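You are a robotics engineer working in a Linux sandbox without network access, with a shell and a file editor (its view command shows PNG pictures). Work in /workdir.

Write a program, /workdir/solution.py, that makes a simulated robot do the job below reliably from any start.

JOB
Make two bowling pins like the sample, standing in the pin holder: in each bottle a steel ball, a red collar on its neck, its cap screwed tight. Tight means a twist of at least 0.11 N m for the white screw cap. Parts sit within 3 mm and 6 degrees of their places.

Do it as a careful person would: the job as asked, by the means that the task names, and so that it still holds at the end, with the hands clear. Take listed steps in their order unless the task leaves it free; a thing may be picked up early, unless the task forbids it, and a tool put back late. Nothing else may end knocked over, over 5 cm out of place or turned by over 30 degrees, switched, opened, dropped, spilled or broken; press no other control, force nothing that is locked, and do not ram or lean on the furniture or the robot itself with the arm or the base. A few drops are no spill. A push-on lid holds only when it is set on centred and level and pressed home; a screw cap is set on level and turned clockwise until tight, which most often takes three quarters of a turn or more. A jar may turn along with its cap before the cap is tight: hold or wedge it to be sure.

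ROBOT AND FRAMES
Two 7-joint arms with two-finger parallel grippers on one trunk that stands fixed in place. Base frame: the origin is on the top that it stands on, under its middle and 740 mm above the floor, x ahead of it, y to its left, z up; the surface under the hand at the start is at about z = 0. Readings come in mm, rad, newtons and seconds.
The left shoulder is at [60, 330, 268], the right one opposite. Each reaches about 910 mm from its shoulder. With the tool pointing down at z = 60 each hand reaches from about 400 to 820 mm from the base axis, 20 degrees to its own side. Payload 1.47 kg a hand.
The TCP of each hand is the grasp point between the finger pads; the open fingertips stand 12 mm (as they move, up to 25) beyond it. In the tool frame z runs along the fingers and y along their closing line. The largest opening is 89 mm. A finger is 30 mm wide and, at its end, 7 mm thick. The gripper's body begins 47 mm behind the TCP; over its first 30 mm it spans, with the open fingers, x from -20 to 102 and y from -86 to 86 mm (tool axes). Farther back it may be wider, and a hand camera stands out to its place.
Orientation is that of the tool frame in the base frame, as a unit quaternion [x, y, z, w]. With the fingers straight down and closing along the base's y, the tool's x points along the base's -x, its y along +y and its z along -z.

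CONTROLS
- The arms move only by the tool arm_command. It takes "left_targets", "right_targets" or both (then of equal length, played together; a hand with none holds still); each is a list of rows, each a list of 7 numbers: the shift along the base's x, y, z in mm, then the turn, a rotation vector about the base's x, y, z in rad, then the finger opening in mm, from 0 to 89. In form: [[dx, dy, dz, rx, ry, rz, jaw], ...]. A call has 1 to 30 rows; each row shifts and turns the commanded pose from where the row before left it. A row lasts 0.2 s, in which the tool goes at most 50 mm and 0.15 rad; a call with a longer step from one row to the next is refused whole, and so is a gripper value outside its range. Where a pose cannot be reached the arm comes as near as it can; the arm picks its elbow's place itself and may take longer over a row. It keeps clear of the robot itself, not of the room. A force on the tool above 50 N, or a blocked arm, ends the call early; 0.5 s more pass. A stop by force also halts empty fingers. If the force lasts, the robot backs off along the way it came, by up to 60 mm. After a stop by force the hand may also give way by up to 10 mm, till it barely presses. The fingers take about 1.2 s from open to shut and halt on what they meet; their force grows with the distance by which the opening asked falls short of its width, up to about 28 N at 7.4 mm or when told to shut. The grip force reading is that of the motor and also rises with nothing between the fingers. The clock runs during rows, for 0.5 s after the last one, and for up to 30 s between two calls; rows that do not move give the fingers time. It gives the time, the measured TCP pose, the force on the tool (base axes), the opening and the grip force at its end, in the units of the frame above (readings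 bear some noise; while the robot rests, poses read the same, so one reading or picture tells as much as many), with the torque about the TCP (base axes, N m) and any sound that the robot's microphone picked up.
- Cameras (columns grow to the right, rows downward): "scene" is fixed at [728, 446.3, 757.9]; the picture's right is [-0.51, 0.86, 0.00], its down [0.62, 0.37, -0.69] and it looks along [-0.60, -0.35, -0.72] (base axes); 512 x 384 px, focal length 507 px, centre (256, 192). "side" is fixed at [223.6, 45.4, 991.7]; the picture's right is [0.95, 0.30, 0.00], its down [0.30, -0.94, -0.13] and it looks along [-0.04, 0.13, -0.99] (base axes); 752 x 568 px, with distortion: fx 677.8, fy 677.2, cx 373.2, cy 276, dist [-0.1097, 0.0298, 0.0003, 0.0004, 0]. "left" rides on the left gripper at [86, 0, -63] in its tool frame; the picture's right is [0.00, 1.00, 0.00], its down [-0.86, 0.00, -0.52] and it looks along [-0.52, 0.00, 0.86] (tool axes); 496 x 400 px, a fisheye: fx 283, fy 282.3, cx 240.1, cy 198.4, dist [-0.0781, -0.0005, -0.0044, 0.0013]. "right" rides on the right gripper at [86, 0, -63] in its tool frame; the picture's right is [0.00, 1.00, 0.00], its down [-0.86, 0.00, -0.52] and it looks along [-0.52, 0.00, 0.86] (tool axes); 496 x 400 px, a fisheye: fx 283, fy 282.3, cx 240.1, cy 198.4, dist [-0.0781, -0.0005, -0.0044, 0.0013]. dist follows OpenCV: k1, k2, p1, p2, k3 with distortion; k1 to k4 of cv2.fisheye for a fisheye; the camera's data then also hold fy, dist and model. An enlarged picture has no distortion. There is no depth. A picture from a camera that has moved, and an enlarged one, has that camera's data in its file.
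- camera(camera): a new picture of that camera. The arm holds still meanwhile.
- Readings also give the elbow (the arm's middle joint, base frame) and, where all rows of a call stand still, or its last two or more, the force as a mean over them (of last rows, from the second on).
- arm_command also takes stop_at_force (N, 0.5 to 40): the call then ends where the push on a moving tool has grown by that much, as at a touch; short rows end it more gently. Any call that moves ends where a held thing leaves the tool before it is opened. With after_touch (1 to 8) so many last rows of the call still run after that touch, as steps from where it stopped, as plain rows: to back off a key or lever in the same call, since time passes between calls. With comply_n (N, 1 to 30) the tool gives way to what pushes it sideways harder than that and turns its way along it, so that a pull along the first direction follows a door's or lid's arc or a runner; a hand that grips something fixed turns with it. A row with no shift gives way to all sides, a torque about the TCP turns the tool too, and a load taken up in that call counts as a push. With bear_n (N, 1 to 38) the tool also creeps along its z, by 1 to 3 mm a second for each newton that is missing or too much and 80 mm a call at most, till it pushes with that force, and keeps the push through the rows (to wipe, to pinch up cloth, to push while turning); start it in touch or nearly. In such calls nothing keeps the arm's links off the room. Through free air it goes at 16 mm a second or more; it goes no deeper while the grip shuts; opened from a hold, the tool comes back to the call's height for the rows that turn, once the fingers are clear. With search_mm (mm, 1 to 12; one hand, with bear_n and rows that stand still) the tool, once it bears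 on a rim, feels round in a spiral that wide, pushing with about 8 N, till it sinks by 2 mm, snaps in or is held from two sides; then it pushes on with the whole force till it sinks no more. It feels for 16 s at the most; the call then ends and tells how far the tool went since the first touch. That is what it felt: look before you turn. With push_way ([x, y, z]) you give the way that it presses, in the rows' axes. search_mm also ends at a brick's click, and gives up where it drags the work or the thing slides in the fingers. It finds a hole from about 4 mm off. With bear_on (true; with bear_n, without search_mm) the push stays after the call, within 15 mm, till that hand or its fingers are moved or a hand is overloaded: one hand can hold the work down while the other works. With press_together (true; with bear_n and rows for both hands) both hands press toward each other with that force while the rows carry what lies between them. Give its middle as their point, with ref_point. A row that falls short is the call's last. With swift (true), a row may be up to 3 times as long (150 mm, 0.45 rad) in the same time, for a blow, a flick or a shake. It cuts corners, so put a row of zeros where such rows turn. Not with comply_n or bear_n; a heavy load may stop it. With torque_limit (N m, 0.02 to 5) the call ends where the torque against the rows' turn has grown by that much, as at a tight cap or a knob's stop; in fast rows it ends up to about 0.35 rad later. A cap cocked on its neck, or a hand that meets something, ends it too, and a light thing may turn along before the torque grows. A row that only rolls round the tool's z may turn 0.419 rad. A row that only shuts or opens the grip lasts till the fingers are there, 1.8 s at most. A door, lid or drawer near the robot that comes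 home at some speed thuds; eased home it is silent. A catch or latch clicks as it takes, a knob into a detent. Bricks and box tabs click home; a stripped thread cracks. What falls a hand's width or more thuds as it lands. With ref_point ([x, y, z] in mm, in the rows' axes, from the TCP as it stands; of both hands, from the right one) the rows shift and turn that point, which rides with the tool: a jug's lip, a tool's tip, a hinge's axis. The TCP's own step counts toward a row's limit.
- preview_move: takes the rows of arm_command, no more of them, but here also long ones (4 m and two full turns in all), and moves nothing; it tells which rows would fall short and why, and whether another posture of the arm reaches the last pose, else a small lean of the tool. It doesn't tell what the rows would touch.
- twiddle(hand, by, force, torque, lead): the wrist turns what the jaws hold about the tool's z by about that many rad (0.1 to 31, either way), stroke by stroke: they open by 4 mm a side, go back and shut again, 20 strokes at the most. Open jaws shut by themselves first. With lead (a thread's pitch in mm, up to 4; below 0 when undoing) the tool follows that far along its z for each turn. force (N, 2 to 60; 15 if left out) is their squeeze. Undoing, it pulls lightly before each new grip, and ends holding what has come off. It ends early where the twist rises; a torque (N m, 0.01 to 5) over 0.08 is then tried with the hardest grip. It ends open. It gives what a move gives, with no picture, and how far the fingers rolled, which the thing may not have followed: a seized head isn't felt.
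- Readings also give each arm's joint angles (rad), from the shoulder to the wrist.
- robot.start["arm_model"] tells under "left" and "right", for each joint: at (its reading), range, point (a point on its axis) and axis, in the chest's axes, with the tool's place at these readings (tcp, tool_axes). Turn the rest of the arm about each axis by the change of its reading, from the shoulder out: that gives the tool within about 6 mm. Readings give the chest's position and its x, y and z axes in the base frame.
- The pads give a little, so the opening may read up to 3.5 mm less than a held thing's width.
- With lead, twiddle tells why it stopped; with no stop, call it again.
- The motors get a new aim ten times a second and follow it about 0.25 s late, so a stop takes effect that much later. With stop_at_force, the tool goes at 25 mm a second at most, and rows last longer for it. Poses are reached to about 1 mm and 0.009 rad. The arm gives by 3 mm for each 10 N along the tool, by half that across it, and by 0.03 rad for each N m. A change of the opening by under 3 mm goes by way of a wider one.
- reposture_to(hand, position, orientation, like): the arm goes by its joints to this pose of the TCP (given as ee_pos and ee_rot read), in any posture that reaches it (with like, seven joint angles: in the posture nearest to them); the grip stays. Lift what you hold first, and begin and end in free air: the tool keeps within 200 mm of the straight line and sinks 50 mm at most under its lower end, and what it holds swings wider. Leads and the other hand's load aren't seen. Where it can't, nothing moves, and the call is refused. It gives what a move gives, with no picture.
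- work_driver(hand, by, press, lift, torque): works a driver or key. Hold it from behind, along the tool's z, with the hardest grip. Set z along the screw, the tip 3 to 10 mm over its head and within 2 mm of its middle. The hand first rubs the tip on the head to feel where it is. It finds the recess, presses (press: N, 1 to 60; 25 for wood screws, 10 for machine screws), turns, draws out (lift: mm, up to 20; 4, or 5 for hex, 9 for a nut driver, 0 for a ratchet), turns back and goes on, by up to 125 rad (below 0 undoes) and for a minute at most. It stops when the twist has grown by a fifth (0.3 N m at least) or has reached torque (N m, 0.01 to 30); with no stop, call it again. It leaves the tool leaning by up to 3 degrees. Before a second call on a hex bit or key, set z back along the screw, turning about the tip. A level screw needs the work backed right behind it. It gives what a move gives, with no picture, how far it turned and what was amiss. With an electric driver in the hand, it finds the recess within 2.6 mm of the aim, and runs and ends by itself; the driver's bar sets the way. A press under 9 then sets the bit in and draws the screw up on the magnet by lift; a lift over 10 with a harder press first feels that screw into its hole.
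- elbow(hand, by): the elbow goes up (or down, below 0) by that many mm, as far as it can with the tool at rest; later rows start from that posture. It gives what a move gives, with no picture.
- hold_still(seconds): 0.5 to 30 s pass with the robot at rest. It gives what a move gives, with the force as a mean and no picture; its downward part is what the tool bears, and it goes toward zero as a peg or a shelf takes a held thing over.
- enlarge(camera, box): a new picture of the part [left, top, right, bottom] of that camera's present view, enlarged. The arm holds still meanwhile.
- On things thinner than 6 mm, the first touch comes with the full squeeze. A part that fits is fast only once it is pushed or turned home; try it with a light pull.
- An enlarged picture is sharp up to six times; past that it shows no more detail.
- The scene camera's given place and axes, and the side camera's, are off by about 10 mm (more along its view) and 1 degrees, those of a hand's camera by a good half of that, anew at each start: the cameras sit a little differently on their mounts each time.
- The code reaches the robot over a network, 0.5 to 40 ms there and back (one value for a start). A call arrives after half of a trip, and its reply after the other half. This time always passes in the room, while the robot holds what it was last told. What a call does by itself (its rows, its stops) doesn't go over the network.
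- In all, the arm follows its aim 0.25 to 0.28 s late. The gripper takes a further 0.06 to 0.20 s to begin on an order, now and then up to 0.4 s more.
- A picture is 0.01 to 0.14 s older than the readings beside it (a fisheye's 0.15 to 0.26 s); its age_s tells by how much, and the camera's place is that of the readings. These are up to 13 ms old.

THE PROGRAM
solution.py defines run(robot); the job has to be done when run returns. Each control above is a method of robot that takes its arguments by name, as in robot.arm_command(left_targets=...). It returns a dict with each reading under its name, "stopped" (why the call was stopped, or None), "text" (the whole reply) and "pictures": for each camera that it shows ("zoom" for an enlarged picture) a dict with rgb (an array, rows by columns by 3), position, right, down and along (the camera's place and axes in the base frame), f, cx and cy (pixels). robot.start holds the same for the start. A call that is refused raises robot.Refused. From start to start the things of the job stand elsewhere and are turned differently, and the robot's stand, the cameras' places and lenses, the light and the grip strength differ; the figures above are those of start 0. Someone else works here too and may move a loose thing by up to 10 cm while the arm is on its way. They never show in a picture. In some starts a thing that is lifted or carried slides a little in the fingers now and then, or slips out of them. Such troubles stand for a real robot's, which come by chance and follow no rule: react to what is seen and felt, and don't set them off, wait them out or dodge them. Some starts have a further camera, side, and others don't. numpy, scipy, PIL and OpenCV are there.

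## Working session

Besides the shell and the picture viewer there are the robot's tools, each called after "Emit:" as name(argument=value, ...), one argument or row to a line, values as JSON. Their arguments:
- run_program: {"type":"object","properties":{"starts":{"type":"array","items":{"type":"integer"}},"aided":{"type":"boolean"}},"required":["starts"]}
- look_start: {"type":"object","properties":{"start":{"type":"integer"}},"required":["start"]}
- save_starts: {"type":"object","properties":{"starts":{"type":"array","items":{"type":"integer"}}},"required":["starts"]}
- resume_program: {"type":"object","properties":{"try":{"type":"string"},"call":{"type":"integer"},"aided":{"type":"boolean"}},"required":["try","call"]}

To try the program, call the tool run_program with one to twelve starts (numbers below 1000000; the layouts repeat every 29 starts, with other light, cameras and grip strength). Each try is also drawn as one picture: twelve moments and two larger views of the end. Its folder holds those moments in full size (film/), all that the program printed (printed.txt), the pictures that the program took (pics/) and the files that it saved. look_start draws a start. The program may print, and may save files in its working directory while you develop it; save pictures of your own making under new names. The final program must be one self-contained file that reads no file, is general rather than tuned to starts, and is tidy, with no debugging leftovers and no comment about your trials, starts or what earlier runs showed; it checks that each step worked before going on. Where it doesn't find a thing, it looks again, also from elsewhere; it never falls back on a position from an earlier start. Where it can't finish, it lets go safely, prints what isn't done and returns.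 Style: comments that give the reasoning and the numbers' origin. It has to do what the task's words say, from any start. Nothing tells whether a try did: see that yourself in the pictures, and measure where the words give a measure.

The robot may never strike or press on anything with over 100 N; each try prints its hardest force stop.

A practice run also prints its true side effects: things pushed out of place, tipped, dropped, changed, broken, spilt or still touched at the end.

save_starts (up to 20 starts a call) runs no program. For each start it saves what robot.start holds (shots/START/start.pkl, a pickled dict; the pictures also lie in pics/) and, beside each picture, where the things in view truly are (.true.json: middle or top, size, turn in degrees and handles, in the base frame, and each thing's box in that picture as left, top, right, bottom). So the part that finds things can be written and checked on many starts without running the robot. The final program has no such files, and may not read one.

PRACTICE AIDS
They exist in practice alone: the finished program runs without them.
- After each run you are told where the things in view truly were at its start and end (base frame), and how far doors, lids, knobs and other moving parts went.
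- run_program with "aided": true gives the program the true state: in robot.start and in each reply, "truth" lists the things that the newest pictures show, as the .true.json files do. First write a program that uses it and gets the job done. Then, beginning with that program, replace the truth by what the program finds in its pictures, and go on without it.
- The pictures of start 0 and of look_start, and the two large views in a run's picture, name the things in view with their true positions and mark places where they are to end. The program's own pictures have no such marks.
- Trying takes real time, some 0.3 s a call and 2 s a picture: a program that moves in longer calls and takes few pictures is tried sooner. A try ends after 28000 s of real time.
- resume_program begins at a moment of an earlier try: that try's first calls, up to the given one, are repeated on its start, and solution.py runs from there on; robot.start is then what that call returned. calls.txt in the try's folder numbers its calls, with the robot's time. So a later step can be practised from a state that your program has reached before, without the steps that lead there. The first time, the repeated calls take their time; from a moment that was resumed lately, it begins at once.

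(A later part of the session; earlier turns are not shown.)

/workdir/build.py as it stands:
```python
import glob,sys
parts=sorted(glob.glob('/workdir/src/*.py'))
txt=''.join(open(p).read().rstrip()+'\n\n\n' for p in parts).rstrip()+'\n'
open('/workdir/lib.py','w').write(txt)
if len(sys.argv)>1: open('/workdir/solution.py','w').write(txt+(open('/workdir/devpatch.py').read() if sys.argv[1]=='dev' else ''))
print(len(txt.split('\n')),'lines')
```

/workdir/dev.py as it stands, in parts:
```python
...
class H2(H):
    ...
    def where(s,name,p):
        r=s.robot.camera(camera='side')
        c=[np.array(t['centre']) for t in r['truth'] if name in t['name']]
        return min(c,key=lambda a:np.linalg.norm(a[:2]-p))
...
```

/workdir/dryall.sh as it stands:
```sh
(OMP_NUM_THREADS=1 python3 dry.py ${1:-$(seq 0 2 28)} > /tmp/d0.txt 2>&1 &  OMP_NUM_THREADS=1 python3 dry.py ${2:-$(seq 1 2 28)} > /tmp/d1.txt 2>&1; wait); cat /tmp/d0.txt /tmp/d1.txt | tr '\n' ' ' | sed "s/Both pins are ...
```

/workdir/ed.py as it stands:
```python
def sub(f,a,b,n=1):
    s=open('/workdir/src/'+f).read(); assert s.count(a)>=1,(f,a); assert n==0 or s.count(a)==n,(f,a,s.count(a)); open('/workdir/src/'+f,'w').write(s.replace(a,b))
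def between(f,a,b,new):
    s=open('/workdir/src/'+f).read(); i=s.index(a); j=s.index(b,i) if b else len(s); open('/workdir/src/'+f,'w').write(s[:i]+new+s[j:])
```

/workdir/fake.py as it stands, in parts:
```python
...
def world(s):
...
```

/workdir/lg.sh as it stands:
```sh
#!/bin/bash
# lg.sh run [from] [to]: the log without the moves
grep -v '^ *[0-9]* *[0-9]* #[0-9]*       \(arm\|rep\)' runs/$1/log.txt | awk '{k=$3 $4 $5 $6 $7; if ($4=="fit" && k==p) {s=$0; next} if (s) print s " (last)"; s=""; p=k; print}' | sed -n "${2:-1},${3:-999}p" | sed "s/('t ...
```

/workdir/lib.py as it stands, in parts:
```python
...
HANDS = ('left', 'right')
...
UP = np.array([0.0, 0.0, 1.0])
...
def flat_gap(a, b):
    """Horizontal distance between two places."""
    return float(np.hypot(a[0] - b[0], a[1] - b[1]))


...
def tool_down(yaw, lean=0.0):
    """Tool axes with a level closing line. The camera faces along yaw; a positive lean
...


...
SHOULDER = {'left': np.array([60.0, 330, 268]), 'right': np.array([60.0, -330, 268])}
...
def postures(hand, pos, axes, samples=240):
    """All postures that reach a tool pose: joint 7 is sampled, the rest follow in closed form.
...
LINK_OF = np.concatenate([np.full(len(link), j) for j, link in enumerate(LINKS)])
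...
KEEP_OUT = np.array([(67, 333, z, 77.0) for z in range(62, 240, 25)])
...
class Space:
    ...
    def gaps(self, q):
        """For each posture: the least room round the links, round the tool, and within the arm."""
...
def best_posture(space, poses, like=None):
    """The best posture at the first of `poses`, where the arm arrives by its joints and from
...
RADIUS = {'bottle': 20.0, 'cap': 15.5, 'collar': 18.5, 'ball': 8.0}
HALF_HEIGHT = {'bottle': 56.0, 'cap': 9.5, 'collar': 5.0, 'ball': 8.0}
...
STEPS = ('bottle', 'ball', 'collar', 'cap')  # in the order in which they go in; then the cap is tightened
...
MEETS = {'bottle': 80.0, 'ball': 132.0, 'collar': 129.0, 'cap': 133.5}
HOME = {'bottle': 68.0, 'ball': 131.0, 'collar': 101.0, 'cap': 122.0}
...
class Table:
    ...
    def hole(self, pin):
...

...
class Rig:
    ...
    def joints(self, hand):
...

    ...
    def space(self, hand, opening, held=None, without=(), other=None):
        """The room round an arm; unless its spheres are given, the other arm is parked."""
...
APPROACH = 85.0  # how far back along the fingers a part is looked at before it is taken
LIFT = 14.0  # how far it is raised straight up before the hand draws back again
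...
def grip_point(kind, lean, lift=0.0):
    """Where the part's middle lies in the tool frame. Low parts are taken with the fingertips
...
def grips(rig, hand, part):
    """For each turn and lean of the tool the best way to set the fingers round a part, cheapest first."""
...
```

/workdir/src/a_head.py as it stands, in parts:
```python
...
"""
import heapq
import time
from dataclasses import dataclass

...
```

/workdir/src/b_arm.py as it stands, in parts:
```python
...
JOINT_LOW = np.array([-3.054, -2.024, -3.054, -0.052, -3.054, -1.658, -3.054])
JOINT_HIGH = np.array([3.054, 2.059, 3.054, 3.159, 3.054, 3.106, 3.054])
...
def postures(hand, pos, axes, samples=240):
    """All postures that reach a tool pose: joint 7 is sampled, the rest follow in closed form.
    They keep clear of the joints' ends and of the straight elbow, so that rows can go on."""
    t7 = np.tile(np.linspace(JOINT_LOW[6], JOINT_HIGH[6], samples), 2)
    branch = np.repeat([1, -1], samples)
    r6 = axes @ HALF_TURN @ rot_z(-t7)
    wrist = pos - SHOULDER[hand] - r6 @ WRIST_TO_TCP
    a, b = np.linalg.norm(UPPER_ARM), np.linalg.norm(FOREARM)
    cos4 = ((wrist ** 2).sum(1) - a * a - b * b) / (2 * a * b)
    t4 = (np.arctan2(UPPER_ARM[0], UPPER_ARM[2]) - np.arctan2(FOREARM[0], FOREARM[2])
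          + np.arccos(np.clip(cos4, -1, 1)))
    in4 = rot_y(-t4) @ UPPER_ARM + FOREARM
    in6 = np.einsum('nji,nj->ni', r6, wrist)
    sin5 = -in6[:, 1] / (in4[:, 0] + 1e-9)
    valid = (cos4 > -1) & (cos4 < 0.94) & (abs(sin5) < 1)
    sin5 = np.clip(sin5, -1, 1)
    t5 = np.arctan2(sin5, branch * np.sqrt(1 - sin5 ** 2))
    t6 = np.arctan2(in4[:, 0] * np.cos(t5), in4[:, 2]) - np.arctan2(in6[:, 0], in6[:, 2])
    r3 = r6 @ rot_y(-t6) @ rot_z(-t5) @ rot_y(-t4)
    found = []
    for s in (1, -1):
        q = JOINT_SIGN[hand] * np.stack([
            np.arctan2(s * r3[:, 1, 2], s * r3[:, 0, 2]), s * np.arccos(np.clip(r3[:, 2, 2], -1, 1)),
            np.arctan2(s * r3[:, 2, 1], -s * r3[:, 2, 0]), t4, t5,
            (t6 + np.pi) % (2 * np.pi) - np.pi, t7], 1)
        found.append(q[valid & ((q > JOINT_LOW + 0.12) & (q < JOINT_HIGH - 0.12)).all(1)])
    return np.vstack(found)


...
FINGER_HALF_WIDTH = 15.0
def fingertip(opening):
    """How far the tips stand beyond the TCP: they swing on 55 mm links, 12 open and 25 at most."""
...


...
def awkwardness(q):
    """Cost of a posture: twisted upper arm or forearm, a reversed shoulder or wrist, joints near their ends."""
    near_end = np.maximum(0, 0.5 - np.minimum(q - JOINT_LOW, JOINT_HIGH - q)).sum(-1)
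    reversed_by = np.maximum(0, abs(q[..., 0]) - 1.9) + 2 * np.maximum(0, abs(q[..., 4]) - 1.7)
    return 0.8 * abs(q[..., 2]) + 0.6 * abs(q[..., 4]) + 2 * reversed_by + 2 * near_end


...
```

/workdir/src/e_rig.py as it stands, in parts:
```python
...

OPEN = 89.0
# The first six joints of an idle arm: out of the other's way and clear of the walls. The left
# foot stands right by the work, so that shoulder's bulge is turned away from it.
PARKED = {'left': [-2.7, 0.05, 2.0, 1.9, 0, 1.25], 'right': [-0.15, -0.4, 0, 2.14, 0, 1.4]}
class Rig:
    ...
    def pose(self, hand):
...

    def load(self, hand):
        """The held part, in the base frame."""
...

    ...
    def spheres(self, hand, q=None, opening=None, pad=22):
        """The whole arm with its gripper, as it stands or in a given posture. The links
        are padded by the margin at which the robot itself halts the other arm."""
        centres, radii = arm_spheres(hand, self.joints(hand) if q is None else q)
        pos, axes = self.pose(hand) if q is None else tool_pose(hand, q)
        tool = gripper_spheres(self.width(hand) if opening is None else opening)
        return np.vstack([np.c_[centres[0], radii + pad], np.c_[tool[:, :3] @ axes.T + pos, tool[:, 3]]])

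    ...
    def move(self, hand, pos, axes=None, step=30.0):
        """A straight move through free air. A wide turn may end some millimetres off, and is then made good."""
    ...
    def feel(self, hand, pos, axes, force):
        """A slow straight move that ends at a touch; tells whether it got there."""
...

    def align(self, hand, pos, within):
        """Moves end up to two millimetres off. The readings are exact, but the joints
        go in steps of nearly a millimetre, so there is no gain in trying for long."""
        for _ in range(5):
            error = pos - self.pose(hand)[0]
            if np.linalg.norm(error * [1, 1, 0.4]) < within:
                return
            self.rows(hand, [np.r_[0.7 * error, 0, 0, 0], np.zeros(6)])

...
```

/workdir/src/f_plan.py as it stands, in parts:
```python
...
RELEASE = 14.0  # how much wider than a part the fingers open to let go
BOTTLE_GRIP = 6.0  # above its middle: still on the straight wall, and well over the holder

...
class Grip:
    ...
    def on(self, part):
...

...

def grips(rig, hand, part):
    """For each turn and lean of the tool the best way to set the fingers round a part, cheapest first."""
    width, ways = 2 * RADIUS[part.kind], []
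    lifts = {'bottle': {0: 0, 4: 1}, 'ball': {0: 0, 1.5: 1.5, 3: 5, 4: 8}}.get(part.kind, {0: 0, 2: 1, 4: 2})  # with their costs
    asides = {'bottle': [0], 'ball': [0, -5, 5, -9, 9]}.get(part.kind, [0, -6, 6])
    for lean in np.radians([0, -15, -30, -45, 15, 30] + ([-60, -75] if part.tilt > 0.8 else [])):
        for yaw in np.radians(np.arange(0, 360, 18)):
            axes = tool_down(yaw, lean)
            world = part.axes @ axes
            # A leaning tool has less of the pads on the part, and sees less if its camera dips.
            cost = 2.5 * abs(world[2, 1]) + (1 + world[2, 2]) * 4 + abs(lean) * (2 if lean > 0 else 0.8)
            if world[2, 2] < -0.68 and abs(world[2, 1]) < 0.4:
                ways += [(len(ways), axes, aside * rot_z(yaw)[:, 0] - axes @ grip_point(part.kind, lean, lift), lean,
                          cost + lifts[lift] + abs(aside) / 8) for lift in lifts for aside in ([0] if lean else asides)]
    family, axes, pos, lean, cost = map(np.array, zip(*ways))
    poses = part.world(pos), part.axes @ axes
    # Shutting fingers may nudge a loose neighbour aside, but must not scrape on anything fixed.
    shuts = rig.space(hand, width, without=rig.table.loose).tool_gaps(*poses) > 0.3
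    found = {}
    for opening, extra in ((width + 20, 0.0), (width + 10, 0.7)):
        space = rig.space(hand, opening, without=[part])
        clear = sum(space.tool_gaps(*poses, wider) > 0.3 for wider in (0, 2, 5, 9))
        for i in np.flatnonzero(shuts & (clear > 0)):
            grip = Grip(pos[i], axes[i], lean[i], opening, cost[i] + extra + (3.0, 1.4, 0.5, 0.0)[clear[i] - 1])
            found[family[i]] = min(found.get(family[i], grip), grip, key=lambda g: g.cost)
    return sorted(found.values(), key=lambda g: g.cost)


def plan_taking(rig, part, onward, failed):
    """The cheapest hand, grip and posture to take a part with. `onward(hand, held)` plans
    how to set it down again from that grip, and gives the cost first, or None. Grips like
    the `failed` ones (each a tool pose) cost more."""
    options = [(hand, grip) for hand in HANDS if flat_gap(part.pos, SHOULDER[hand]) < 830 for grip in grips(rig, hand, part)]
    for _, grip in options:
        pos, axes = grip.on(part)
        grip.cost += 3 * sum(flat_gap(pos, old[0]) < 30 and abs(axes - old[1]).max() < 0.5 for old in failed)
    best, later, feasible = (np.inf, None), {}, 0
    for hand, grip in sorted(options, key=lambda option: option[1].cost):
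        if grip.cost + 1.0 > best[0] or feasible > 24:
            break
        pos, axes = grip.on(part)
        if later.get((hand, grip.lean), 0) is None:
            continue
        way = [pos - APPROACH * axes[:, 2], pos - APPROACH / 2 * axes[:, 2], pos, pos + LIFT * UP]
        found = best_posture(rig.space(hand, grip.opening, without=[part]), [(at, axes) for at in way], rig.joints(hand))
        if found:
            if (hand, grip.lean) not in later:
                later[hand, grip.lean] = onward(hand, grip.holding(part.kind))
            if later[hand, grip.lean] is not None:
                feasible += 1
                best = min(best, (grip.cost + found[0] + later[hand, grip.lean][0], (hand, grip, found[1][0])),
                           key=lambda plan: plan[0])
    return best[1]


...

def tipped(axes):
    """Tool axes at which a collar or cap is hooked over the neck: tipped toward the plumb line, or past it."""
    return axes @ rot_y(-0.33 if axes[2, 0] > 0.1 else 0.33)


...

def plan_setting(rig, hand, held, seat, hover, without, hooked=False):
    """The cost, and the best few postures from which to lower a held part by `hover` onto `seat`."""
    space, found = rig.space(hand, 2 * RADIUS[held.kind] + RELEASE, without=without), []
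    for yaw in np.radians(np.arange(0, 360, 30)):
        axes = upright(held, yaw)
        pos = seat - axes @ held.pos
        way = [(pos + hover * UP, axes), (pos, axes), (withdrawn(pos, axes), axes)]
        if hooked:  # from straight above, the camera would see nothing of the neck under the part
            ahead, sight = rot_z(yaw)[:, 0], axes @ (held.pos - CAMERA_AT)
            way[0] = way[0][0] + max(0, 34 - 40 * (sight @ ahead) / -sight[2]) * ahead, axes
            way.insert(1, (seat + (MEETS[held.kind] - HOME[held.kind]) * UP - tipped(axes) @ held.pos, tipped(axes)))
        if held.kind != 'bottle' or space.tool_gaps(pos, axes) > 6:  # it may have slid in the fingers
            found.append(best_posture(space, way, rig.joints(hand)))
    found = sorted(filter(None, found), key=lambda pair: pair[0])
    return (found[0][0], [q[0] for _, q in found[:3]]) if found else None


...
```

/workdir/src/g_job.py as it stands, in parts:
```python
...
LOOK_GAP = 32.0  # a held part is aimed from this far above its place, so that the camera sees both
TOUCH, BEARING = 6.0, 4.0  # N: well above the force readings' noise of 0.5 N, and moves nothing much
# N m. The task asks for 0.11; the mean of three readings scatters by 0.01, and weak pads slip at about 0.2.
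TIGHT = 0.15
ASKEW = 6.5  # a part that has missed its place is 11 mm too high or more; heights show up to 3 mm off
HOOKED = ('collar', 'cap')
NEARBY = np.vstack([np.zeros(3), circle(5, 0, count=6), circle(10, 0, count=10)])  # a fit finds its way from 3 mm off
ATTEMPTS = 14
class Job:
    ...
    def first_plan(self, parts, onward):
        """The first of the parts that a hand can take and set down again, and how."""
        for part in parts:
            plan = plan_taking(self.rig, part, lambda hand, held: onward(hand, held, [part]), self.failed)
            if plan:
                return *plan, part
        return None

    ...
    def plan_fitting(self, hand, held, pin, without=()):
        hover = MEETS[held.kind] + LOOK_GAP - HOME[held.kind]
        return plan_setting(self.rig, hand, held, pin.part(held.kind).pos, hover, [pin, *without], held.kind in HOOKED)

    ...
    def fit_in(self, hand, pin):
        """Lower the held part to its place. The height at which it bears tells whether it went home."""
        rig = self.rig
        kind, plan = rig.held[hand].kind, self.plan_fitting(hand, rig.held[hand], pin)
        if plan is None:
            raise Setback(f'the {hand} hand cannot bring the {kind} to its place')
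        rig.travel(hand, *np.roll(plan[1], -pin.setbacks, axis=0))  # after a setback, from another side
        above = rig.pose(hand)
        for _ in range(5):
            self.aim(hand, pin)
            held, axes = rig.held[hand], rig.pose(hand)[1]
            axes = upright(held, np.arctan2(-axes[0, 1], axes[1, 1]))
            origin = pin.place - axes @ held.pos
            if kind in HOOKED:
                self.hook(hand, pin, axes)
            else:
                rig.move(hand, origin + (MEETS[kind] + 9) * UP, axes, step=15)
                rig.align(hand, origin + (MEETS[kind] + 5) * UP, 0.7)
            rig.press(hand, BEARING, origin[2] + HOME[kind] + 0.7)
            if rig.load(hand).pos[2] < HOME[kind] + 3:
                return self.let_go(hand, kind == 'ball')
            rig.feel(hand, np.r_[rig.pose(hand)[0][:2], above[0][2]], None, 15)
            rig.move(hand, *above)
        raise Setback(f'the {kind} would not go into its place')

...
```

View /workdir/v/m.png

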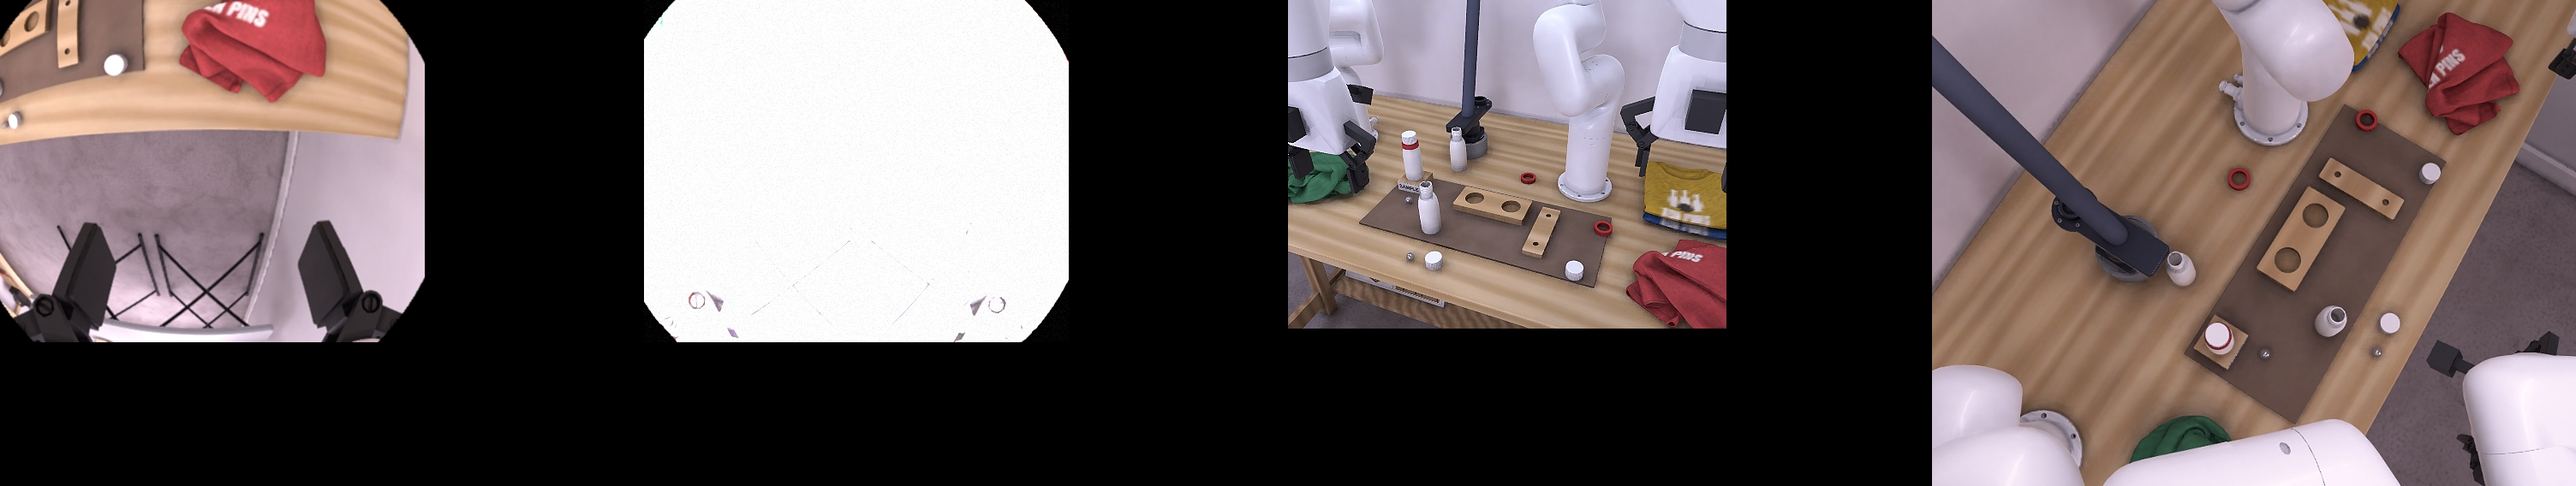

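Emit:
save_starts(
  starts=[133,1000,1001,1002,1003,1004,1005,1006,1007,1008,1009,1010,1011,1012,1013,1014,1015,1016,1017,1018],
)

```text
shots/133: start.pkl, pics/000_scene.true.json, pics/000_right.true.json, pics/000_left.true.json, pics/000_side.true.json
shots/1000: start.pkl, pics/000_scene.true.json, pics/000_right.true.json, pics/000_left.true.json, pics/000_side.true.json
shots/1001: start.pkl, pics/000_scene.true.json, pics/000_right.true.json, pics/000_left.true.json, pics/000_side.true.json
shots/1002: start.pkl, pics/000_scene.true.json, pics/000_right.true.json, pics/000_left.true.json, pics/000_side.true.json
shots/1003: start.pkl, pics/000_scene.true.json, pics/000_right.true.json, pics/000_left.true.json, pics/000_side.true.json
shots/1004: start.pkl, pics/000_scene.true.json, pics/000_right.true.json, pics/000_left.true.json, pics/000_side.true.json
shots/1005: start.pkl, pics/000_scene.true.json, pics/000_right.true.json, pics/000_left.true.json, pics/000_side.true.json
shots/1006: start.pkl, pics/000_scene.true.json, pics/000_right.true.json, pics/000_left.true.json, pics/000_side.true.json
shots/1007: start.pkl, pics/000_scene.true.json, pics/000_right.true.json, pics/000_left.true.json, pics/000_side.true.json
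shots/1008: start.pkl, pics/000_scene.true.json, pics/000_right.true.json, pics/000_left.true.json, pics/000_side.true.json
shots/1009: start.pkl, pics/000_scene.true.json, pics/000_right.true.json, pics/000_left.true.json, pics/000_side.true.json
shots/1010: start.pkl, pics/000_scene.true.json, pics/000_right.true.json, pics/000_left.true.json, pics/000_side.true.json
shots/1011: start.pkl, pics/000_scene.true.json, pics/000_right.true.json, pics/000_left.true.json, pics/000_side.true.json
shots/1012: start.pkl, pics/000_scene.true.json, pics/000_right.true.json, pics/000_left.true.json, pics/000_side.true.json
shots/1013: start.pkl, pics/000_scene.true.json, pics/000_right.true.json, pics/000_left.true.json, pics/000_side.true.json
shots/1014: start.pkl, pics/000_scene.true.json, pics/000_right.true.json, pics/000_left.true.json, pics/000_side.true.json
shots/1015: start.pkl, pics/000_scene.true.json, pics/000_right.true.json, pics/000_left.true.json, pics/000_side.true.json
shots/1016: start.pkl, pics/000_scene.true.json, pics/000_right.true.json, pics/000_left.true.json, pics/000_side.true.json
shots/1017: start.pkl, pics/000_scene.true.json, pics/000_right.true.json, pics/000_left.true.json, pics/000_side.true.json
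shots/1018: start.pkl, pics/000_scene.true.json, pics/000_right.true.json, pics/000_left.true.json, pics/000_side.true.json
```

```bash
cd /workdir; cat > expo.py <<'E'
import glob,cv2,numpy as np
out=[];n=0
for r in sorted(glob.glob('shots/*/pics/000_right.png')):
    m=[int(np.median(cv2.imread(r.replace('right',h)))) for h in ('left','right','scene')]; n+=1
    if max(m)>175 or min(m)<70 or '/133/' in r: out.append((r.split('/')[1],m))
print(n,out)
E
python3 expo.py
```

```text
58 [('133', [150, 255, 152])]
```

Emit:
save_starts(
  starts=[1019,1020,1021,1022,1023,1024,1025,1026,1027,1028,1029,1030,1031,1032,1033,1034,1035,1036,1037,1038],
)

```text
shots/1019: start.pkl, pics/000_scene.true.json, pics/000_right.true.json, pics/000_left.true.json, pics/000_side.true.json
shots/1020: start.pkl, pics/000_scene.true.json, pics/000_right.true.json, pics/000_left.true.json, pics/000_side.true.json
shots/1021: start.pkl, pics/000_scene.true.json, pics/000_right.true.json, pics/000_left.true.json, pics/000_side.true.json
shots/1022: start.pkl, pics/000_scene.true.json, pics/000_right.true.json, pics/000_left.true.json, pics/000_side.true.json
shots/1023: start.pkl, pics/000_scene.true.json, pics/000_right.true.json, pics/000_left.true.json, pics/000_side.true.json
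shots/1024: start.pkl, pics/000_scene.true.json, pics/000_right.true.json, pics/000_left.true.json, pics/000_side.true.json
shots/1025: start.pkl, pics/000_scene.true.json, pics/000_right.true.json, pics/000_left.true.json, pics/000_side.true.json
shots/1026: start.pkl, pics/000_scene.true.json, pics/000_right.true.json, pics/000_left.true.json, pics/000_side.true.json
shots/1027: start.pkl, pics/000_scene.true.json, pics/000_right.true.json, pics/000_left.true.json, pics/000_side.true.json
shots/1028: start.pkl, pics/000_scene.true.json, pics/000_right.true.json, pics/000_left.true.json, pics/000_side.true.json
shots/1029: start.pkl, pics/000_scene.true.json, pics/000_right.true.json, pics/000_left.true.json, pics/000_side.true.json
shots/1030: start.pkl, pics/000_scene.true.json, pics/000_right.true.json, pics/000_left.true.json, pics/000_side.true.json
shots/1031: start.pkl, pics/000_scene.true.json, pics/000_right.true.json, pics/000_left.true.json, pics/000_side.true.json
shots/1032: start.pkl, pics/000_scene.true.json, pics/000_right.true.json, pics/000_left.true.json, pics/000_side.true.json
shots/1033: start.pkl, pics/000_scene.true.json, pics/000_right.true.json, pics/000_left.true.json, pics/000_side.true.json
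shots/1034: start.pkl, pics/000_scene.true.json, pics/000_right.true.json, pics/000_left.true.json, pics/000_side.true.json
shots/1035: start.pkl, pics/000_scene.true.json, pics/000_right.true.json, pics/000_left.true.json, pics/000_side.true.json
shots/1036: start.pkl, pics/000_scene.true.json, pics/000_right.true.json, pics/000_left.true.json, pics/000_side.true.json
shots/1037: start.pkl, pics/000_scene.true.json, pics/000_right.true.json, pics/000_left.true.json, pics/000_side.true.json
shots/1038: start.pkl, pics/000_scene.true.json, pics/000_right.true.json, pics/000_left.true.json, pics/000_side.true.json
```

Emit:
save_starts(
  starts=[1039,1040,1041,1042,1043,1044,1045,1046,1047,1048,1049,1050,1051,1052,1053,1054,1055,1056,1057,1058],
)

```text
shots/1039: start.pkl, pics/000_scene.true.json, pics/000_right.true.json, pics/000_left.true.json, pics/000_side.true.json
shots/1040: start.pkl, pics/000_scene.true.json, pics/000_right.true.json, pics/000_left.true.json, pics/000_side.true.json
shots/1041: start.pkl, pics/000_scene.true.json, pics/000_right.true.json, pics/000_left.true.json, pics/000_side.true.json
shots/1042: start.pkl, pics/000_scene.true.json, pics/000_right.true.json, pics/000_left.true.json, pics/000_side.true.json
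shots/1043: start.pkl, pics/000_scene.true.json, pics/000_right.true.json, pics/000_left.true.json, pics/000_side.true.json
shots/1044: start.pkl, pics/000_scene.true.json, pics/000_right.true.json, pics/000_left.true.json, pics/000_side.true.json
shots/1045: start.pkl, pics/000_scene.true.json, pics/000_right.true.json, pics/000_left.true.json, pics/000_side.true.json
shots/1046: start.pkl, pics/000_scene.true.json, pics/000_right.true.json, pics/000_left.true.json, pics/000_side.true.json
shots/1047: start.pkl, pics/000_scene.true.json, pics/000_right.true.json, pics/000_left.true.json, pics/000_side.true.json
shots/1048: start.pkl, pics/000_scene.true.json, pics/000_right.true.json, pics/000_left.true.json, pics/000_side.true.json
shots/1049: start.pkl, pics/000_scene.true.json, pics/000_right.true.json, pics/000_left.true.json, pics/000_side.true.json
shots/1050: start.pkl, pics/000_scene.true.json, pics/000_right.true.json, pics/000_left.true.json, pics/000_side.true.json
shots/1051: start.pkl, pics/000_scene.true.json, pics/000_right.true.json, pics/000_left.true.json, pics/000_side.true.json
shots/1052: start.pkl, pics/000_scene.true.json, pics/000_right.true.json, pics/000_left.true.json, pics/000_side.true.json
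shots/1053: start.pkl, pics/000_scene.true.json, pics/000_right.true.json, pics/000_left.true.json, pics/000_side.true.json
shots/1054: start.pkl, pics/000_scene.true.json, pics/000_right.true.json, pics/000_left.true.json, pics/000_side.true.json
shots/1055: start.pkl, pics/000_scene.true.json, pics/000_right.true.json, pics/000_left.true.json, pics/000_side.true.json
shots/1056: start.pkl, pics/000_scene.true.json, pics/000_right.true.json, pics/000_left.true.json, pics/000_side.true.json
shots/1057: start.pkl, pics/000_scene.true.json, pics/000_right.true.json, pics/000_left.true.json, pics/000_side.true.json
shots/1058: start.pkl, pics/000_scene.true.json, pics/000_right.true.json, pics/000_left.true.json, pics/000_side.true.json
```

Emit:
save_starts(
  starts=[1059,1060,1061,1062,1063,1064,1065,1066,1067,1068,1069,1070,1071,1072,1073,1074,1075,1076,1077,1078],
)

```text
shots/1059: start.pkl, pics/000_scene.true.json, pics/000_right.true.json, pics/000_left.true.json, pics/000_side.true.json
shots/1060: start.pkl, pics/000_scene.true.json, pics/000_right.true.json, pics/000_left.true.json, pics/000_side.true.json
shots/1061: start.pkl, pics/000_scene.true.json, pics/000_right.true.json, pics/000_left.true.json, pics/000_side.true.json
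shots/1062: start.pkl, pics/000_scene.true.json, pics/000_right.true.json, pics/000_left.true.json, pics/000_side.true.json
shots/1063: start.pkl, pics/000_scene.true.json, pics/000_right.true.json, pics/000_left.true.json, pics/000_side.true.json
shots/1064: start.pkl, pics/000_scene.true.json, pics/000_right.true.json, pics/000_left.true.json, pics/000_side.true.json
shots/1065: start.pkl, pics/000_scene.true.json, pics/000_right.true.json, pics/000_left.true.json, pics/000_side.true.json
shots/1066: start.pkl, pics/000_scene.true.json, pics/000_right.true.json, pics/000_left.true.json, pics/000_side.true.json
shots/1067: start.pkl, pics/000_scene.true.json, pics/000_right.true.json, pics/000_left.true.json, pics/000_side.true.json
shots/1068: start.pkl, pics/000_scene.true.json, pics/000_right.true.json, pics/000_left.true.json, pics/000_side.true.json
shots/1069: start.pkl, pics/000_scene.true.json, pics/000_right.true.json, pics/000_left.true.json, pics/000_side.true.json
shots/1070: start.pkl, pics/000_scene.true.json, pics/000_right.true.json, pics/000_left.true.json, pics/000_side.true.json
shots/1071: start.pkl, pics/000_scene.true.json, pics/000_right.true.json, pics/000_left.true.json, pics/000_side.true.json
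shots/1072: start.pkl, pics/000_scene.true.json, pics/000_right.true.json, pics/000_left.true.json, pics/000_side.true.json
shots/1073: start.pkl, pics/000_scene.true.json, pics/000_right.true.json, pics/000_left.true.json, pics/000_side.true.json
shots/1074: start.pkl, pics/000_scene.true.json, pics/000_right.true.json, pics/000_left.true.json, pics/000_side.true.json
shots/1075: start.pkl, pics/000_scene.true.json, pics/000_right.true.json, pics/000_left.true.json, pics/000_side.true.json
shots/1076: start.pkl, pics/000_scene.true.json, pics/000_right.true.json, pics/000_left.true.json, pics/000_side.true.json
shots/1077: start.pkl, pics/000_scene.true.json, pics/000_right.true.json, pics/000_left.true.json, pics/000_side.true.json
shots/1078: start.pkl, pics/000_scene.true.json, pics/000_right.true.json, pics/000_left.true.json, pics/000_side.true.json
```

```bash
cd /workdir; python3 expo.py
```

```text
118 [('133', [150, 255, 152])]
```

```bash
cd /workdir; cat > /tmp/e.py <<'E'
from ed import *
sub('b_arm.py','''    They keep clear of the joints' ends and of the straight elbow, so that rows can go on."""
    t7 = np.tile(np.linspace(JOINT_LOW[6], JOINT_HIGH[6], samples), 2)
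    branch = np.repeat([1, -1], samples)
''','''    They keep clear of the joints' ends and of the straight elbow, so that rows can go on. Those
    with the forearm turned over are left out, since the robot finds no way into them."""
    t7 = np.linspace(JOINT_LOW[6], JOINT_HIGH[6], samples)
''')
sub('b_arm.py','''    sin5 = np.clip(sin5, -1, 1)
    t5 = np.arctan2(sin5, branch * np.sqrt(1 - sin5 ** 2))
''','''    t5 = np.arcsin(np.clip(sin5, -1, 1))
''')
sub('b_arm.py','''a reversed shoulder or wrist, joints''','''a reversed shoulder, joints''')
sub('b_arm.py','''    reversed_by = np.maximum(0, abs(q[..., 0]) - 1.9) + 2 * np.maximum(0, abs(q[..., 4]) - 1.7)
''','''    reversed_by = np.maximum(0, abs(q[..., 0]) - 1.9)
''')
sub('e_rig.py','''        go in steps of nearly a millimetre, so there is no gain in trying for long."""
        for _ in range(5):
            error = pos - self.pose(hand)[0]
            if np.linalg.norm(error * [1, 1, 0.4]) < within:
''','''        go in steps of nearly a millimetre, so there is no gain in trying for long, nor against a touch."""
        for _ in range(5):
            error = pos - self.pose(hand)[0]
            if np.linalg.norm(error * [1, 1, 0.4]) < within or np.linalg.norm(self.last[hand + '_force']) > BEARING:
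''')
sub('g_job.py','''TOUCH, BEARING = 6.0, 4.0  # N: well above the force readings' noise of 0.5 N, and moves nothing much
''','')
sub('e_rig.py','''OPEN = 89.0
''','''OPEN = 89.0
TOUCH, BEARING = 6.0, 4.0  # N: well above the force readings' noise of 0.5 N, and moves nothing much
''')
sub('f_plan.py','''def tipped(axes):''','''def setting_origin(held, axes):
    """Where the TCP is to be, from the seat of a held part's middle. A part may have slid so deep
    between the fingers that it is their tips which meet what it is set on."""
    tips = fingertip(2 * RADIUS[held.kind]) * axes[2, 2] - FINGER_HALF_WIDTH * abs(axes[2, 0])
    return max(0, axes[2] @ held.pos - HALF_HEIGHT[held.kind] + 1 - tips) * UP - axes @ held.pos


def tipped(axes):''')
sub('f_plan.py','''def plan_setting(rig, hand, held, seat, hover, without, hooked=False):
    """The cost, and the best few postures from which to lower a held part by `hover` onto `seat`."""
''','''def plan_setting(rig, hand, held, seat, hover, without, aimed=False):
    """The cost, and the best few postures from which to lower a held part by `hover` onto `seat`:
    a free spot, or with `aimed` its place on a pin."""
''')
sub('f_plan.py','''        pos = seat - axes @ held.pos
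''','''        pos = seat + setting_origin(held, axes)
''')
sub('f_plan.py','''        if hooked:  # from straight above, the camera would see nothing of the neck under the part
''','''        if aimed and held.kind != 'bottle':  # from straight above, the camera would see nothing of the neck under the part
''')
sub('f_plan.py','''            way.insert(1,''','''        if aimed and held.kind in HOOKED:
            way.insert(1,''')
sub('g_job.py','''HOOKED = ('collar', 'cap')
''','')
sub('f_plan.py','''BOTTLE_GRIP = 6.0''','''HOOKED = ('collar', 'cap')  # the parts that go over the neck
BOTTLE_GRIP = 6.0''')
sub('g_job.py','''[pin, *without], held.kind in HOOKED)''','''[pin, *without], aimed=True)''')
sub('g_job.py','''            origin = pin.place - axes @ held.pos
''','''            origin = pin.place + setting_origin(held, axes)
''')
sub('g_job.py','''                rig.move(hand, origin + (MEETS[kind] + 9) * UP, axes, step=15)
''','''                rig.move(hand, origin + (MEETS[kind] + 20) * UP, axes, step=15)
                rig.feel(hand, origin + (MEETS[kind] + 8) * UP, axes, TOUCH)
''')
sub('g_job.py','''            if rig.load(hand).pos[2] < HOME[kind] + 3:
''','''            if rig.pose(hand)[0][2] < origin[2] + HOME[kind] + 3:
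''')
E
python3 /tmp/e.py && python3 build.py && bash dryall.sh
```

```text
1805 lines
0: ok 47+193 36s 2: ok 46+195 31s 4: ok 52+196 38s 6: ok 48+189 37s 8: ok 51+194 35s 10: ok 47+195 36s 12: ok 52+200 33s 14: ok 47+196 30s 16: ok 49+194 21s 18: ok 51+192 33s 20: ok 48+189 29s 22: ok 50+194 21s 24: ok 48+189 21s 26: ok 51+193 18s 28: ok 53+197 20s 1: ok 48+192 39s 3: ok 48+187 40s 5: ok 49+193 38s 7: ok 48+192 35s 9: ok 48+189 36s 11: ok 61+192 37s 13: ok 52+191 32s 15: ok 49+188 29s 17: ok 46+190 33s 19: ok 53+189 35s 21: ok 51+196 25s 23: ok 45+194 20s 25: ok 49+191 18s 27: ok 51+194 21s 
```

```bash
cd /workdir; W=220 ./lg.sh 041_start131 | grep -v "fit " | grep -B8 -A8 "no hand" | head -30; python3 build.py dev
```

```text
 283 174 #106 fit_in right pin1:1
 307 188 #116 is_home pin1:1 ball right
 313 189 #118 advance pin-1:2
 316 189 #118 take right lean 0 open 57 cost 0.0 ('collar', [234.0, 284.0, 11.0])
 340 209 #129 fit_in right pin-1:2
 347 211 #131 hook right pin-1:2 
 372 228 #143 is_home pin-1:2 collar right
 375 228 #144 advance pin1:2
 378 228 #144 SETBACK in advance no hand can get at the collar
 378 228 #144 clear_away
 385 234 #145 survey 1
 452 268 #166 found [('cap', [350.0, 118.0, 16.0], 0), ('cap', [320.0, -85.0, 16.0], 0), ('col', [30.0, 232.0, 5.0], 0)] [3, 2] [220.3 109.3 0. ]
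 452 268 #166 advance pin1:2
 455 268 #166 take left lean 30 open 57 cost 1.6 ('collar', [30.0, 232.0, 5.0])
 481 294 #177 fit_in left pin1:2
 489 297 #180 hook left pin1:2 
 517 315 #192 is_home pin1:2 collar left
1805 lines
```

```bash
cd /workdir; W=420 ./lg.sh 041_start131 | grep found | head -1; cat > /tmp/t.py <<'E'
from fake import *
t,rig=world(15); t.known=True
for pin in t.pins: pin.place=t.hole(pin); pin.done=2
t.loose=[p for p in t.loose if p.kind in('cap','collar')]
part=min(t.loose,key=lambda p:flat_gap(p.pos,(30,232))); p0=part.pos.copy(); print(p0)
for d in [(0,0),(2,0),(-2,0),(0,2),(0,-2),(-2,2)]:
    part.pos=p0+[*d,0]; out=[]
    for hand in HANDS:
        G=grips(rig,hand,part); ok=[]
        for g in G:
            pos,axes=g.on(part)
            way = [pos - APPROACH * axes[:, 2], pos - APPROACH / 2 * axes[:, 2], pos, pos + LIFT * UP]
            f=best_posture(rig.space(hand, g.opening, without=[part]), [(at, axes) for at in way], rig.joints(hand))
            if f: ok.append((round(np.degrees(g.lean)),round(np.degrees(np.arctan2(-axes[0,1],axes[1,1]))),round(g.cost+f[0],1)))
        out.append((hand,len(G),ok))
    print(d,str(out).replace('np.float64',''))
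E
python3 /tmp/t.py
```

```text
 82 32 #23 found [('bot', [103.0, 136.0, 56.0], 0), ('bot', [107.0, 66.0, 56.0], 0), ('cap', [350.0, 118.0, 16.0], 0), ('cap', [320.0, -85.0, 16.0], 0), ('col', [234.0, 284.0, 11.0], 0), ('col', [30.0, 231.0, 5.0], 0), ('bal', [299.0, 118.0, 14.0], 0), ('bal', [390.0, 30.0, 8.0], 0)] [0, 0] [220.2 109.1 0. ]
[ 30. 232.   5.]
(0, 0) [('left', 27, [(30, 72, (3.9))]), ('right', 2, [(30, 72, (5.3))])]
(2, 0) [('left', 28, [(30, 72, (3.8))]), ('right', 1, [])]
(-2, 0) [('left', 27, []), ('right', 2, [])]
(0, 2) [('left', 25, [(30, 72, (3.8))]), ('right', 1, [])]
(0, -2) [('left', 31, []), ('right', 4, [])]
(-2, 2) [('left', 26, [(30, 72, (3.8))]), ('right', 1, [])]
```

```bash
cd /workdir; cat > /tmp/t.py <<'E'
from fake import *
t,rig=world(15); t.known=True
for pin in t.pins: pin.place=t.hole(pin); pin.done=2
t.loose=[p for p in t.loose if p.kind in('cap','collar')]
part=min(t.loose,key=lambda p:flat_gap(p.pos,(30,232))); part.pos+=[-2,0,0]
for hand in HANDS:
  space=rig.space(hand,47,without=[part])
  for lean in (15,22,30,36,-30,-45,-55):
    out=[]
    for yaw in (range(48,100,6) if lean>0 else range(216,300,12)):
        axes=tool_down(*np.radians([yaw,lean])); pos=part.pos-axes@grip_point('collar',np.radians(lean))
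        way = [pos - APPROACH * axes[:, 2], pos - APPROACH / 2 * axes[:, 2], pos, pos + LIFT * UP]
        f=best_posture(space, [(at, axes) for at in way], rig.joints(hand))
        g=[]
        for at in (way[0],way[2]):
            q=postures(hand,at,axes)
            if len(q): G=space.gaps(q); g+=list(G[np.argmax(np.minimum(G[:,0],G[:,2]-8))].round().astype(int))
            else: g+=['-']
        out.append(('OK' if f else '')+str(yaw)+':'+','.join(map(str,g)))
    print(hand,lean,' '.join(out))
E
python3 /tmp/t.py
```

```text
left 15 48:98,86,30,- 54:105,86,31,- 60:106,86,32,- 66:105,75,33,- 72:105,72,33,- 78:107,72,33,- 84:110,74,33,- 90:114,72,33,- 96:120,72,33,-
left 22 48:70,78,57,- 54:74,79,60,- 60:69,68,63,42,4,-8 66:66,60,66,57,4,21 72:66,56,66,60,4,24 78:69,55,66,-72,4,-17 84:74,52,63,-76,4,-18 90:82,50,60,- 96:91,50,57,-
left 30 48:43,59,51,71,4,14 54:38,58,46,33,4,17 60:28,49,39,49,4,19 66:22,41,39,60,4,22 72:21,35,40,59,4,25 OK78:27,30,40,60,4,22 84:37,27,45,64,4,19 90:50,25,60,71,4,17 96:65,25,68,57,4,14
left 36 48:22,42,59,55,4,16 54:19,40,55,53,4,18 60:2,29,59,44,4,21 66:-9,22,59,37,4,24 72:-11,18,60,35,4,27 78:-2,13,60,36,4,24 84:13,10,59,42,4,21 90:32,8,59,51,4,18 96:52,8,60,62,4,16
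left -30 216:19,40,42,25,-1,7 228:43,59,44,12,-1,2 240:28,78,38,0,-1,-1 252:21,45,35,34,-1,-2 264:37,52,45,-6,-1,-1 276:65,68,44,-3,-1,2 288:98,77,44,1,4,7
left -45 216:-41,-8,79,8,4,14 228:-7,19,81,33,4,19 240:-11,4,82,19,4,24 252:-53,-16,83,1,4,30 264:-4,-2,41,12,4,24 276:41,21,49,42,4,18 288:71,32,79,48,4,14
left -55 216:-74,-35,94,-18,4,18 228:-35,-3,62,12,4,22 240:-30,-6,71,6,4,28 252:-45,-47,112,-30,4,33 264:-16,-25,73,-14,4,28 276:27,-3,74,1,4,22 288:38,9,94,13,4,18
right 15 48:43,5,131,27,-8,131 54:44,6,131,29,-5,131 60:45,6,131,30,-4,131 66:46,6,131,30,-4,131 72:47,6,131,30,-4,131 78:46,6,131,30,-4,131 84:46,6,131,30,-4,131 90:45,6,131,29,-5,131 96:44,6,131,28,-8,131
right 22 48:55,27,131,46,-9,131 54:56,28,131,51,-6,131 60:58,29,131,52,-4,131 66:59,29,131,53,-1,131 OK72:63,29,131,53,2,131 78:68,29,131,53,-1,131 84:74,29,131,52,-4,131 90:75,28,131,51,-6,131 96:73,27,131,50,-9,131
right 30 48:19,46,131,40,-8,131 54:21,49,131,43,-5,131 60:18,49,131,47,-3,131 66:21,41,131,51,0,131 72:21,35,131,56,3,131 OK78:27,30,131,60,0,131 84:37,27,131,64,-3,131 90:50,25,131,71,-5,131 96:65,25,131,76,-8,131
right 36 48:-5,42,131,41,-6,131 54:-4,40,131,42,-4,131 60:-9,29,131,31,-1,131 66:-9,22,131,-2,2,131 72:-11,18,131,-9,4,131 78:-2,13,131,3,2,131 84:13,10,131,20,-1,131 90:32,8,131,34,-4,131 96:52,8,131,44,-6,131
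right -30 216:19,5,131,31,-12,131 228:19,5,131,40,-8,131 240:18,6,131,47,-3,131 252:21,6,131,56,-1,131 264:37,6,131,64,-3,131 276:65,5,131,76,-8,131 288:98,5,120,72,-15,131
right -45 216:-41,-8,131,-8,-8,131 228:-28,19,131,-24,-3,131 240:-32,4,113,-23,2,130 252:-53,-16,34,-20,4,131 264:-4,-2,124,-1,2,121 276:41,21,117,6,-4,109 288:52,32,92,32,-8,100
right -55 216:-74,-35,131,-18,-4,131 228:-35,-3,131,-26,0,131 240:-30,-6,107,-30,4,120 252:-45,-47,32,-34,4,98 264:-16,-25,33,-22,4,93 276:27,-3,63,-24,0,81 288:38,9,62,1,-4,85
```

```bash
cd /workdir; cat > /tmp/e.py <<'E'
from ed import *
sub('e_rig.py','''        are padded by the margin at which the robot itself halts the other arm."""
''','''        are padded by the margin at which the robot itself halts the other arm; round the
        column, KEEP_OUT sees to that."""
''')
sub('e_rig.py','''        return np.vstack([np.c_[centres[0], radii + pad],''','''        column = (LINK_OF == 0) & (centres[0, :, 2] < 200)
        return np.vstack([np.c_[centres[0], radii + np.where(column, pad / 3, pad)],''')
E
python3 /tmp/e.py && python3 build.py; cat > t49.py <<'E'
# how many ways there are to take each part of each layout, with the others (of later steps) still there
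from fake import *
for L in map(int,sys.argv[1:]):
    t,rig=world(L); t.known=True
    for pin in t.pins: pin.place=t.hole(pin)
    allp=list(t.loose); out=[]
    for part in allp:
        k=STEPS.index(part.kind); t.loose=[p for p in allp if STEPS.index(p.kind)>=k]
        for pin in t.pins: pin.done=k
        n=[]
        for hand in HANDS:
            c=0
            for g in (grips(rig,hand,part) if flat_gap(part.pos, SHOULDER[hand]) < 830 else []):
                pos,axes=g.on(part)
                way = [pos - APPROACH * axes[:, 2], pos - APPROACH / 2 * axes[:, 2], pos, pos + LIFT * UP]
                c+=bool(best_posture(rig.space(hand, g.opening, without=[part]), [(at, axes) for at in way]))
                if c>7: break
            n.append(c)
            if sum(n)>7: break
        if sum(n)<8: out.append((part.kind,part.pos[:2].round().astype(int).tolist(),n))
    if out: print(L,out,flush=True)
E
(OMP_NUM_THREADS=1 python3 t49.py $(seq 0 2 28) & OMP_NUM_THREADS=1 python3 t49.py $(seq 1 2 28); wait)
```

```text
1807 lines
2 [('bottle', [479, 144], [4, 2])]
8 [('bottle', [471, 98], [4, 2])]
11 [('ball', [152, 372], [2, 0])]
12 [('collar', [113, 407], [1, 0])]
15 [('collar', [30, 232], [1, 5])]
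20 [('bottle', [428, 41], [1, 1])]
21 [('bottle', [486, 23], [4, 3])]
27 [('cap', [97, 429], [5, 0])]
```

```bash
cd /workdir; cat > t50.py <<'E'
from fake import *
for L,kind_,at in [(12,'collar',(113,407)),(20,'bottle',(428,41)),(11,'ball',(152,372)),(2,'bottle',(479,144))]:
    t,rig=world(L); t.known=True; k=STEPS.index(kind_)
    for pin in t.pins: pin.place=t.hole(pin); pin.done=k
    t.loose=[p for p in t.loose if STEPS.index(p.kind)>=k]
    part=min(t.loose,key=lambda p:flat_gap(p.pos,at)); p0=part.pos.copy()
    for d in [(0,0),(2,2),(-2,2),(2,-2),(-2,-2)]:
        part.pos=p0+[*d,0]; out=[]
        for hand in HANDS:
            G=grips(rig,hand,part) if flat_gap(part.pos, SHOULDER[hand]) < 830 else []; ok=[]
            for g in G:
                pos,axes=g.on(part)
                way = [pos - APPROACH * axes[:, 2], pos - APPROACH / 2 * axes[:, 2], pos, pos + LIFT * UP]
                f=best_posture(rig.space(hand, g.opening, without=[part]), [(at_, axes) for at_ in way], rig.joints(hand))
                if f: ok.append((round(np.degrees(g.lean)),round(np.degrees(np.arctan2(-axes[0,1],axes[1,1])))))
            out.append((hand[0],len(G),ok[:6]))
        print(L,d,str(out).replace('np.float64','').replace(', ',','))
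E
python3 t50.py
```

```text
12 (0, 0) [('l',5,[(-45,54)]),('r',5,[])]
12 (2, 2) [('l',6,[(30,-126),(-45,54)]),('r',6,[])]
12 (-2, 2) [('l',4,[(-45,54)]),('r',4,[])]
12 (2, -2) [('l',5,[(-45,54)]),('r',4,[])]
12 (-2, -2) [('l',4,[(-45,54)]),('r',3,[])]
20 (0, 0) [('l',1,[(-75,13)]),('r',1,[(-75,13)])]
20 (2, 2) [('l',1,[(-75,13)]),('r',1,[(-75,13)])]
20 (-2, 2) [('l',1,[(-75,13)]),('r',1,[(-75,13)])]
20 (2, -2) [('l',2,[(-75,13)]),('r',2,[(-75,13)])]
20 (-2, -2) [('l',1,[]),('r',1,[])]
11 (0, 0) [('l',8,[(-45,18),(-45,36)]),('r',8,[])]
11 (2, 2) [('l',7,[(-45,36),(-45,18)]),('r',7,[])]
11 (-2, 2) [('l',8,[]),('r',8,[])]
11 (2, -2) [('l',6,[(-45,36)]),('r',6,[])]
11 (-2, -2) [('l',4,[]),('r',4,[])]
2 (0, 0) [('l',5,[(-75,178),(-60,178),(-75,178),(-75,178)]),('r',5,[(-75,178),(-75,178)])]
2 (2, 2) [('l',5,[(-75,178),(-60,178),(-75,178),(-75,178)]),('r',5,[(-75,178),(-75,178)])]
2 (-2, 2) [('l',5,[(-75,178),(-60,178),(-75,178),(-75,178)]),('r',5,[(-75,178),(-75,178)])]
2 (2, -2) [('l',5,[(-75,178),(-60,178),(-75,178),(-75,178)]),('r',5,[(-75,178),(-75,178)])]
2 (-2, -2) [('l',5,[(-75,178),(-60,178),(-75,178),(-75,178)]),('r',5,[(-75,178),(-75,178)])]
```

```bash
cd /workdir; cat > /tmp/e.py <<'E'
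from ed import *
sub('f_plan.py','''def grips(rig, hand, part):
    """For each turn and lean of the tool the best way to set the fingers round a part, cheapest first."""''','''def grips(rig, hand, part, step):
    """For each turn (in steps of so many degrees) and lean of the tool, the best way to set
    the fingers round a part. Cheapest first."""''')
sub('f_plan.py','''np.arange(0, 360, 18)''','''np.arange(0, 360, step)''')
sub('f_plan.py','''def plan_taking(rig, part, onward, failed):''','''def plan_taking(rig, part, step, onward, failed):''')
sub('f_plan.py','''    options = [(hand, grip) for hand in HANDS if flat_gap(part.pos, SHOULDER[hand]) < 830 for grip in grips(rig, hand, part)]''','''    options = [(hand, grip) for hand in HANDS if flat_gap(part.pos, SHOULDER[hand]) < 830
               for grip in grips(rig, hand, part, step)]''')
sub('g_job.py','''        """The first of the parts that a hand can take and set down again, and how."""
        for part in parts:
            plan = plan_taking(self.rig, part, lambda''','''        """The first of the parts that a hand can take and set down again, and how. In a tight
        corner only a finer search finds a grip."""
        for step, part in itertools.product((18, 6), parts):
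            plan = plan_taking(self.rig, part, step, lambda''')
sub('a_head.py','import heapq\n','import heapq\nimport itertools\n')
E
python3 /tmp/e.py && python3 build.py; sed -i 's/grips(rig,hand,part)/grips(rig,hand,part,int(os.environ.get("STEP",18)))/' t49.py t50.py; time STEP=6 python3 t50.py | head -15; python3 build.py dev
```

```text
1811 lines
12 (0, 0) [('l',15,[(-45,54),(-45,60)]),('r',14,[])]
12 (2, 2) [('l',19,[(30,-126),(-45,48),(-45,54),(-45,60),(-45,66)]),('r',18,[])]
12 (-2, 2) [('l',14,[(-45,54),(-45,60)]),('r',13,[])]
12 (2, -2) [('l',13,[(-45,48),(-45,54)]),('r',12,[])]
12 (-2, -2) [('l',10,[(-45,54)]),('r',9,[])]
20 (0, 0) [('l',1,[(-75,13)]),('r',1,[(-75,13)])]
20 (2, 2) [('l',1,[(-75,13)]),('r',1,[(-75,13)])]
20 (-2, 2) [('l',1,[(-75,13)]),('r',1,[(-75,13)])]
20 (2, -2) [('l',2,[(-75,13)]),('r',2,[(-75,13)])]
20 (-2, -2) [('l',1,[]),('r',1,[])]
11 (0, 0) [('l',22,[(-45,30),(-45,18),(-45,36),(-45,24)]),('r',22,[])]
11 (2, 2) [('l',20,[(-45,30),(-45,36),(-45,24),(-45,42),(-45,18)]),('r',20,[])]
11 (-2, 2) [('l',24,[(-45,30),(-45,24)]),('r',24,[])]
11 (2, -2) [('l',18,[(-45,30),(-45,36),(-45,24)]),('r',18,[])]
11 (-2, -2) [('l',13,[(-45,24)]),('r',13,[])]
1811 lines
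real	0m58.274s
user	0m51.287s
sys	0m4.913s
```

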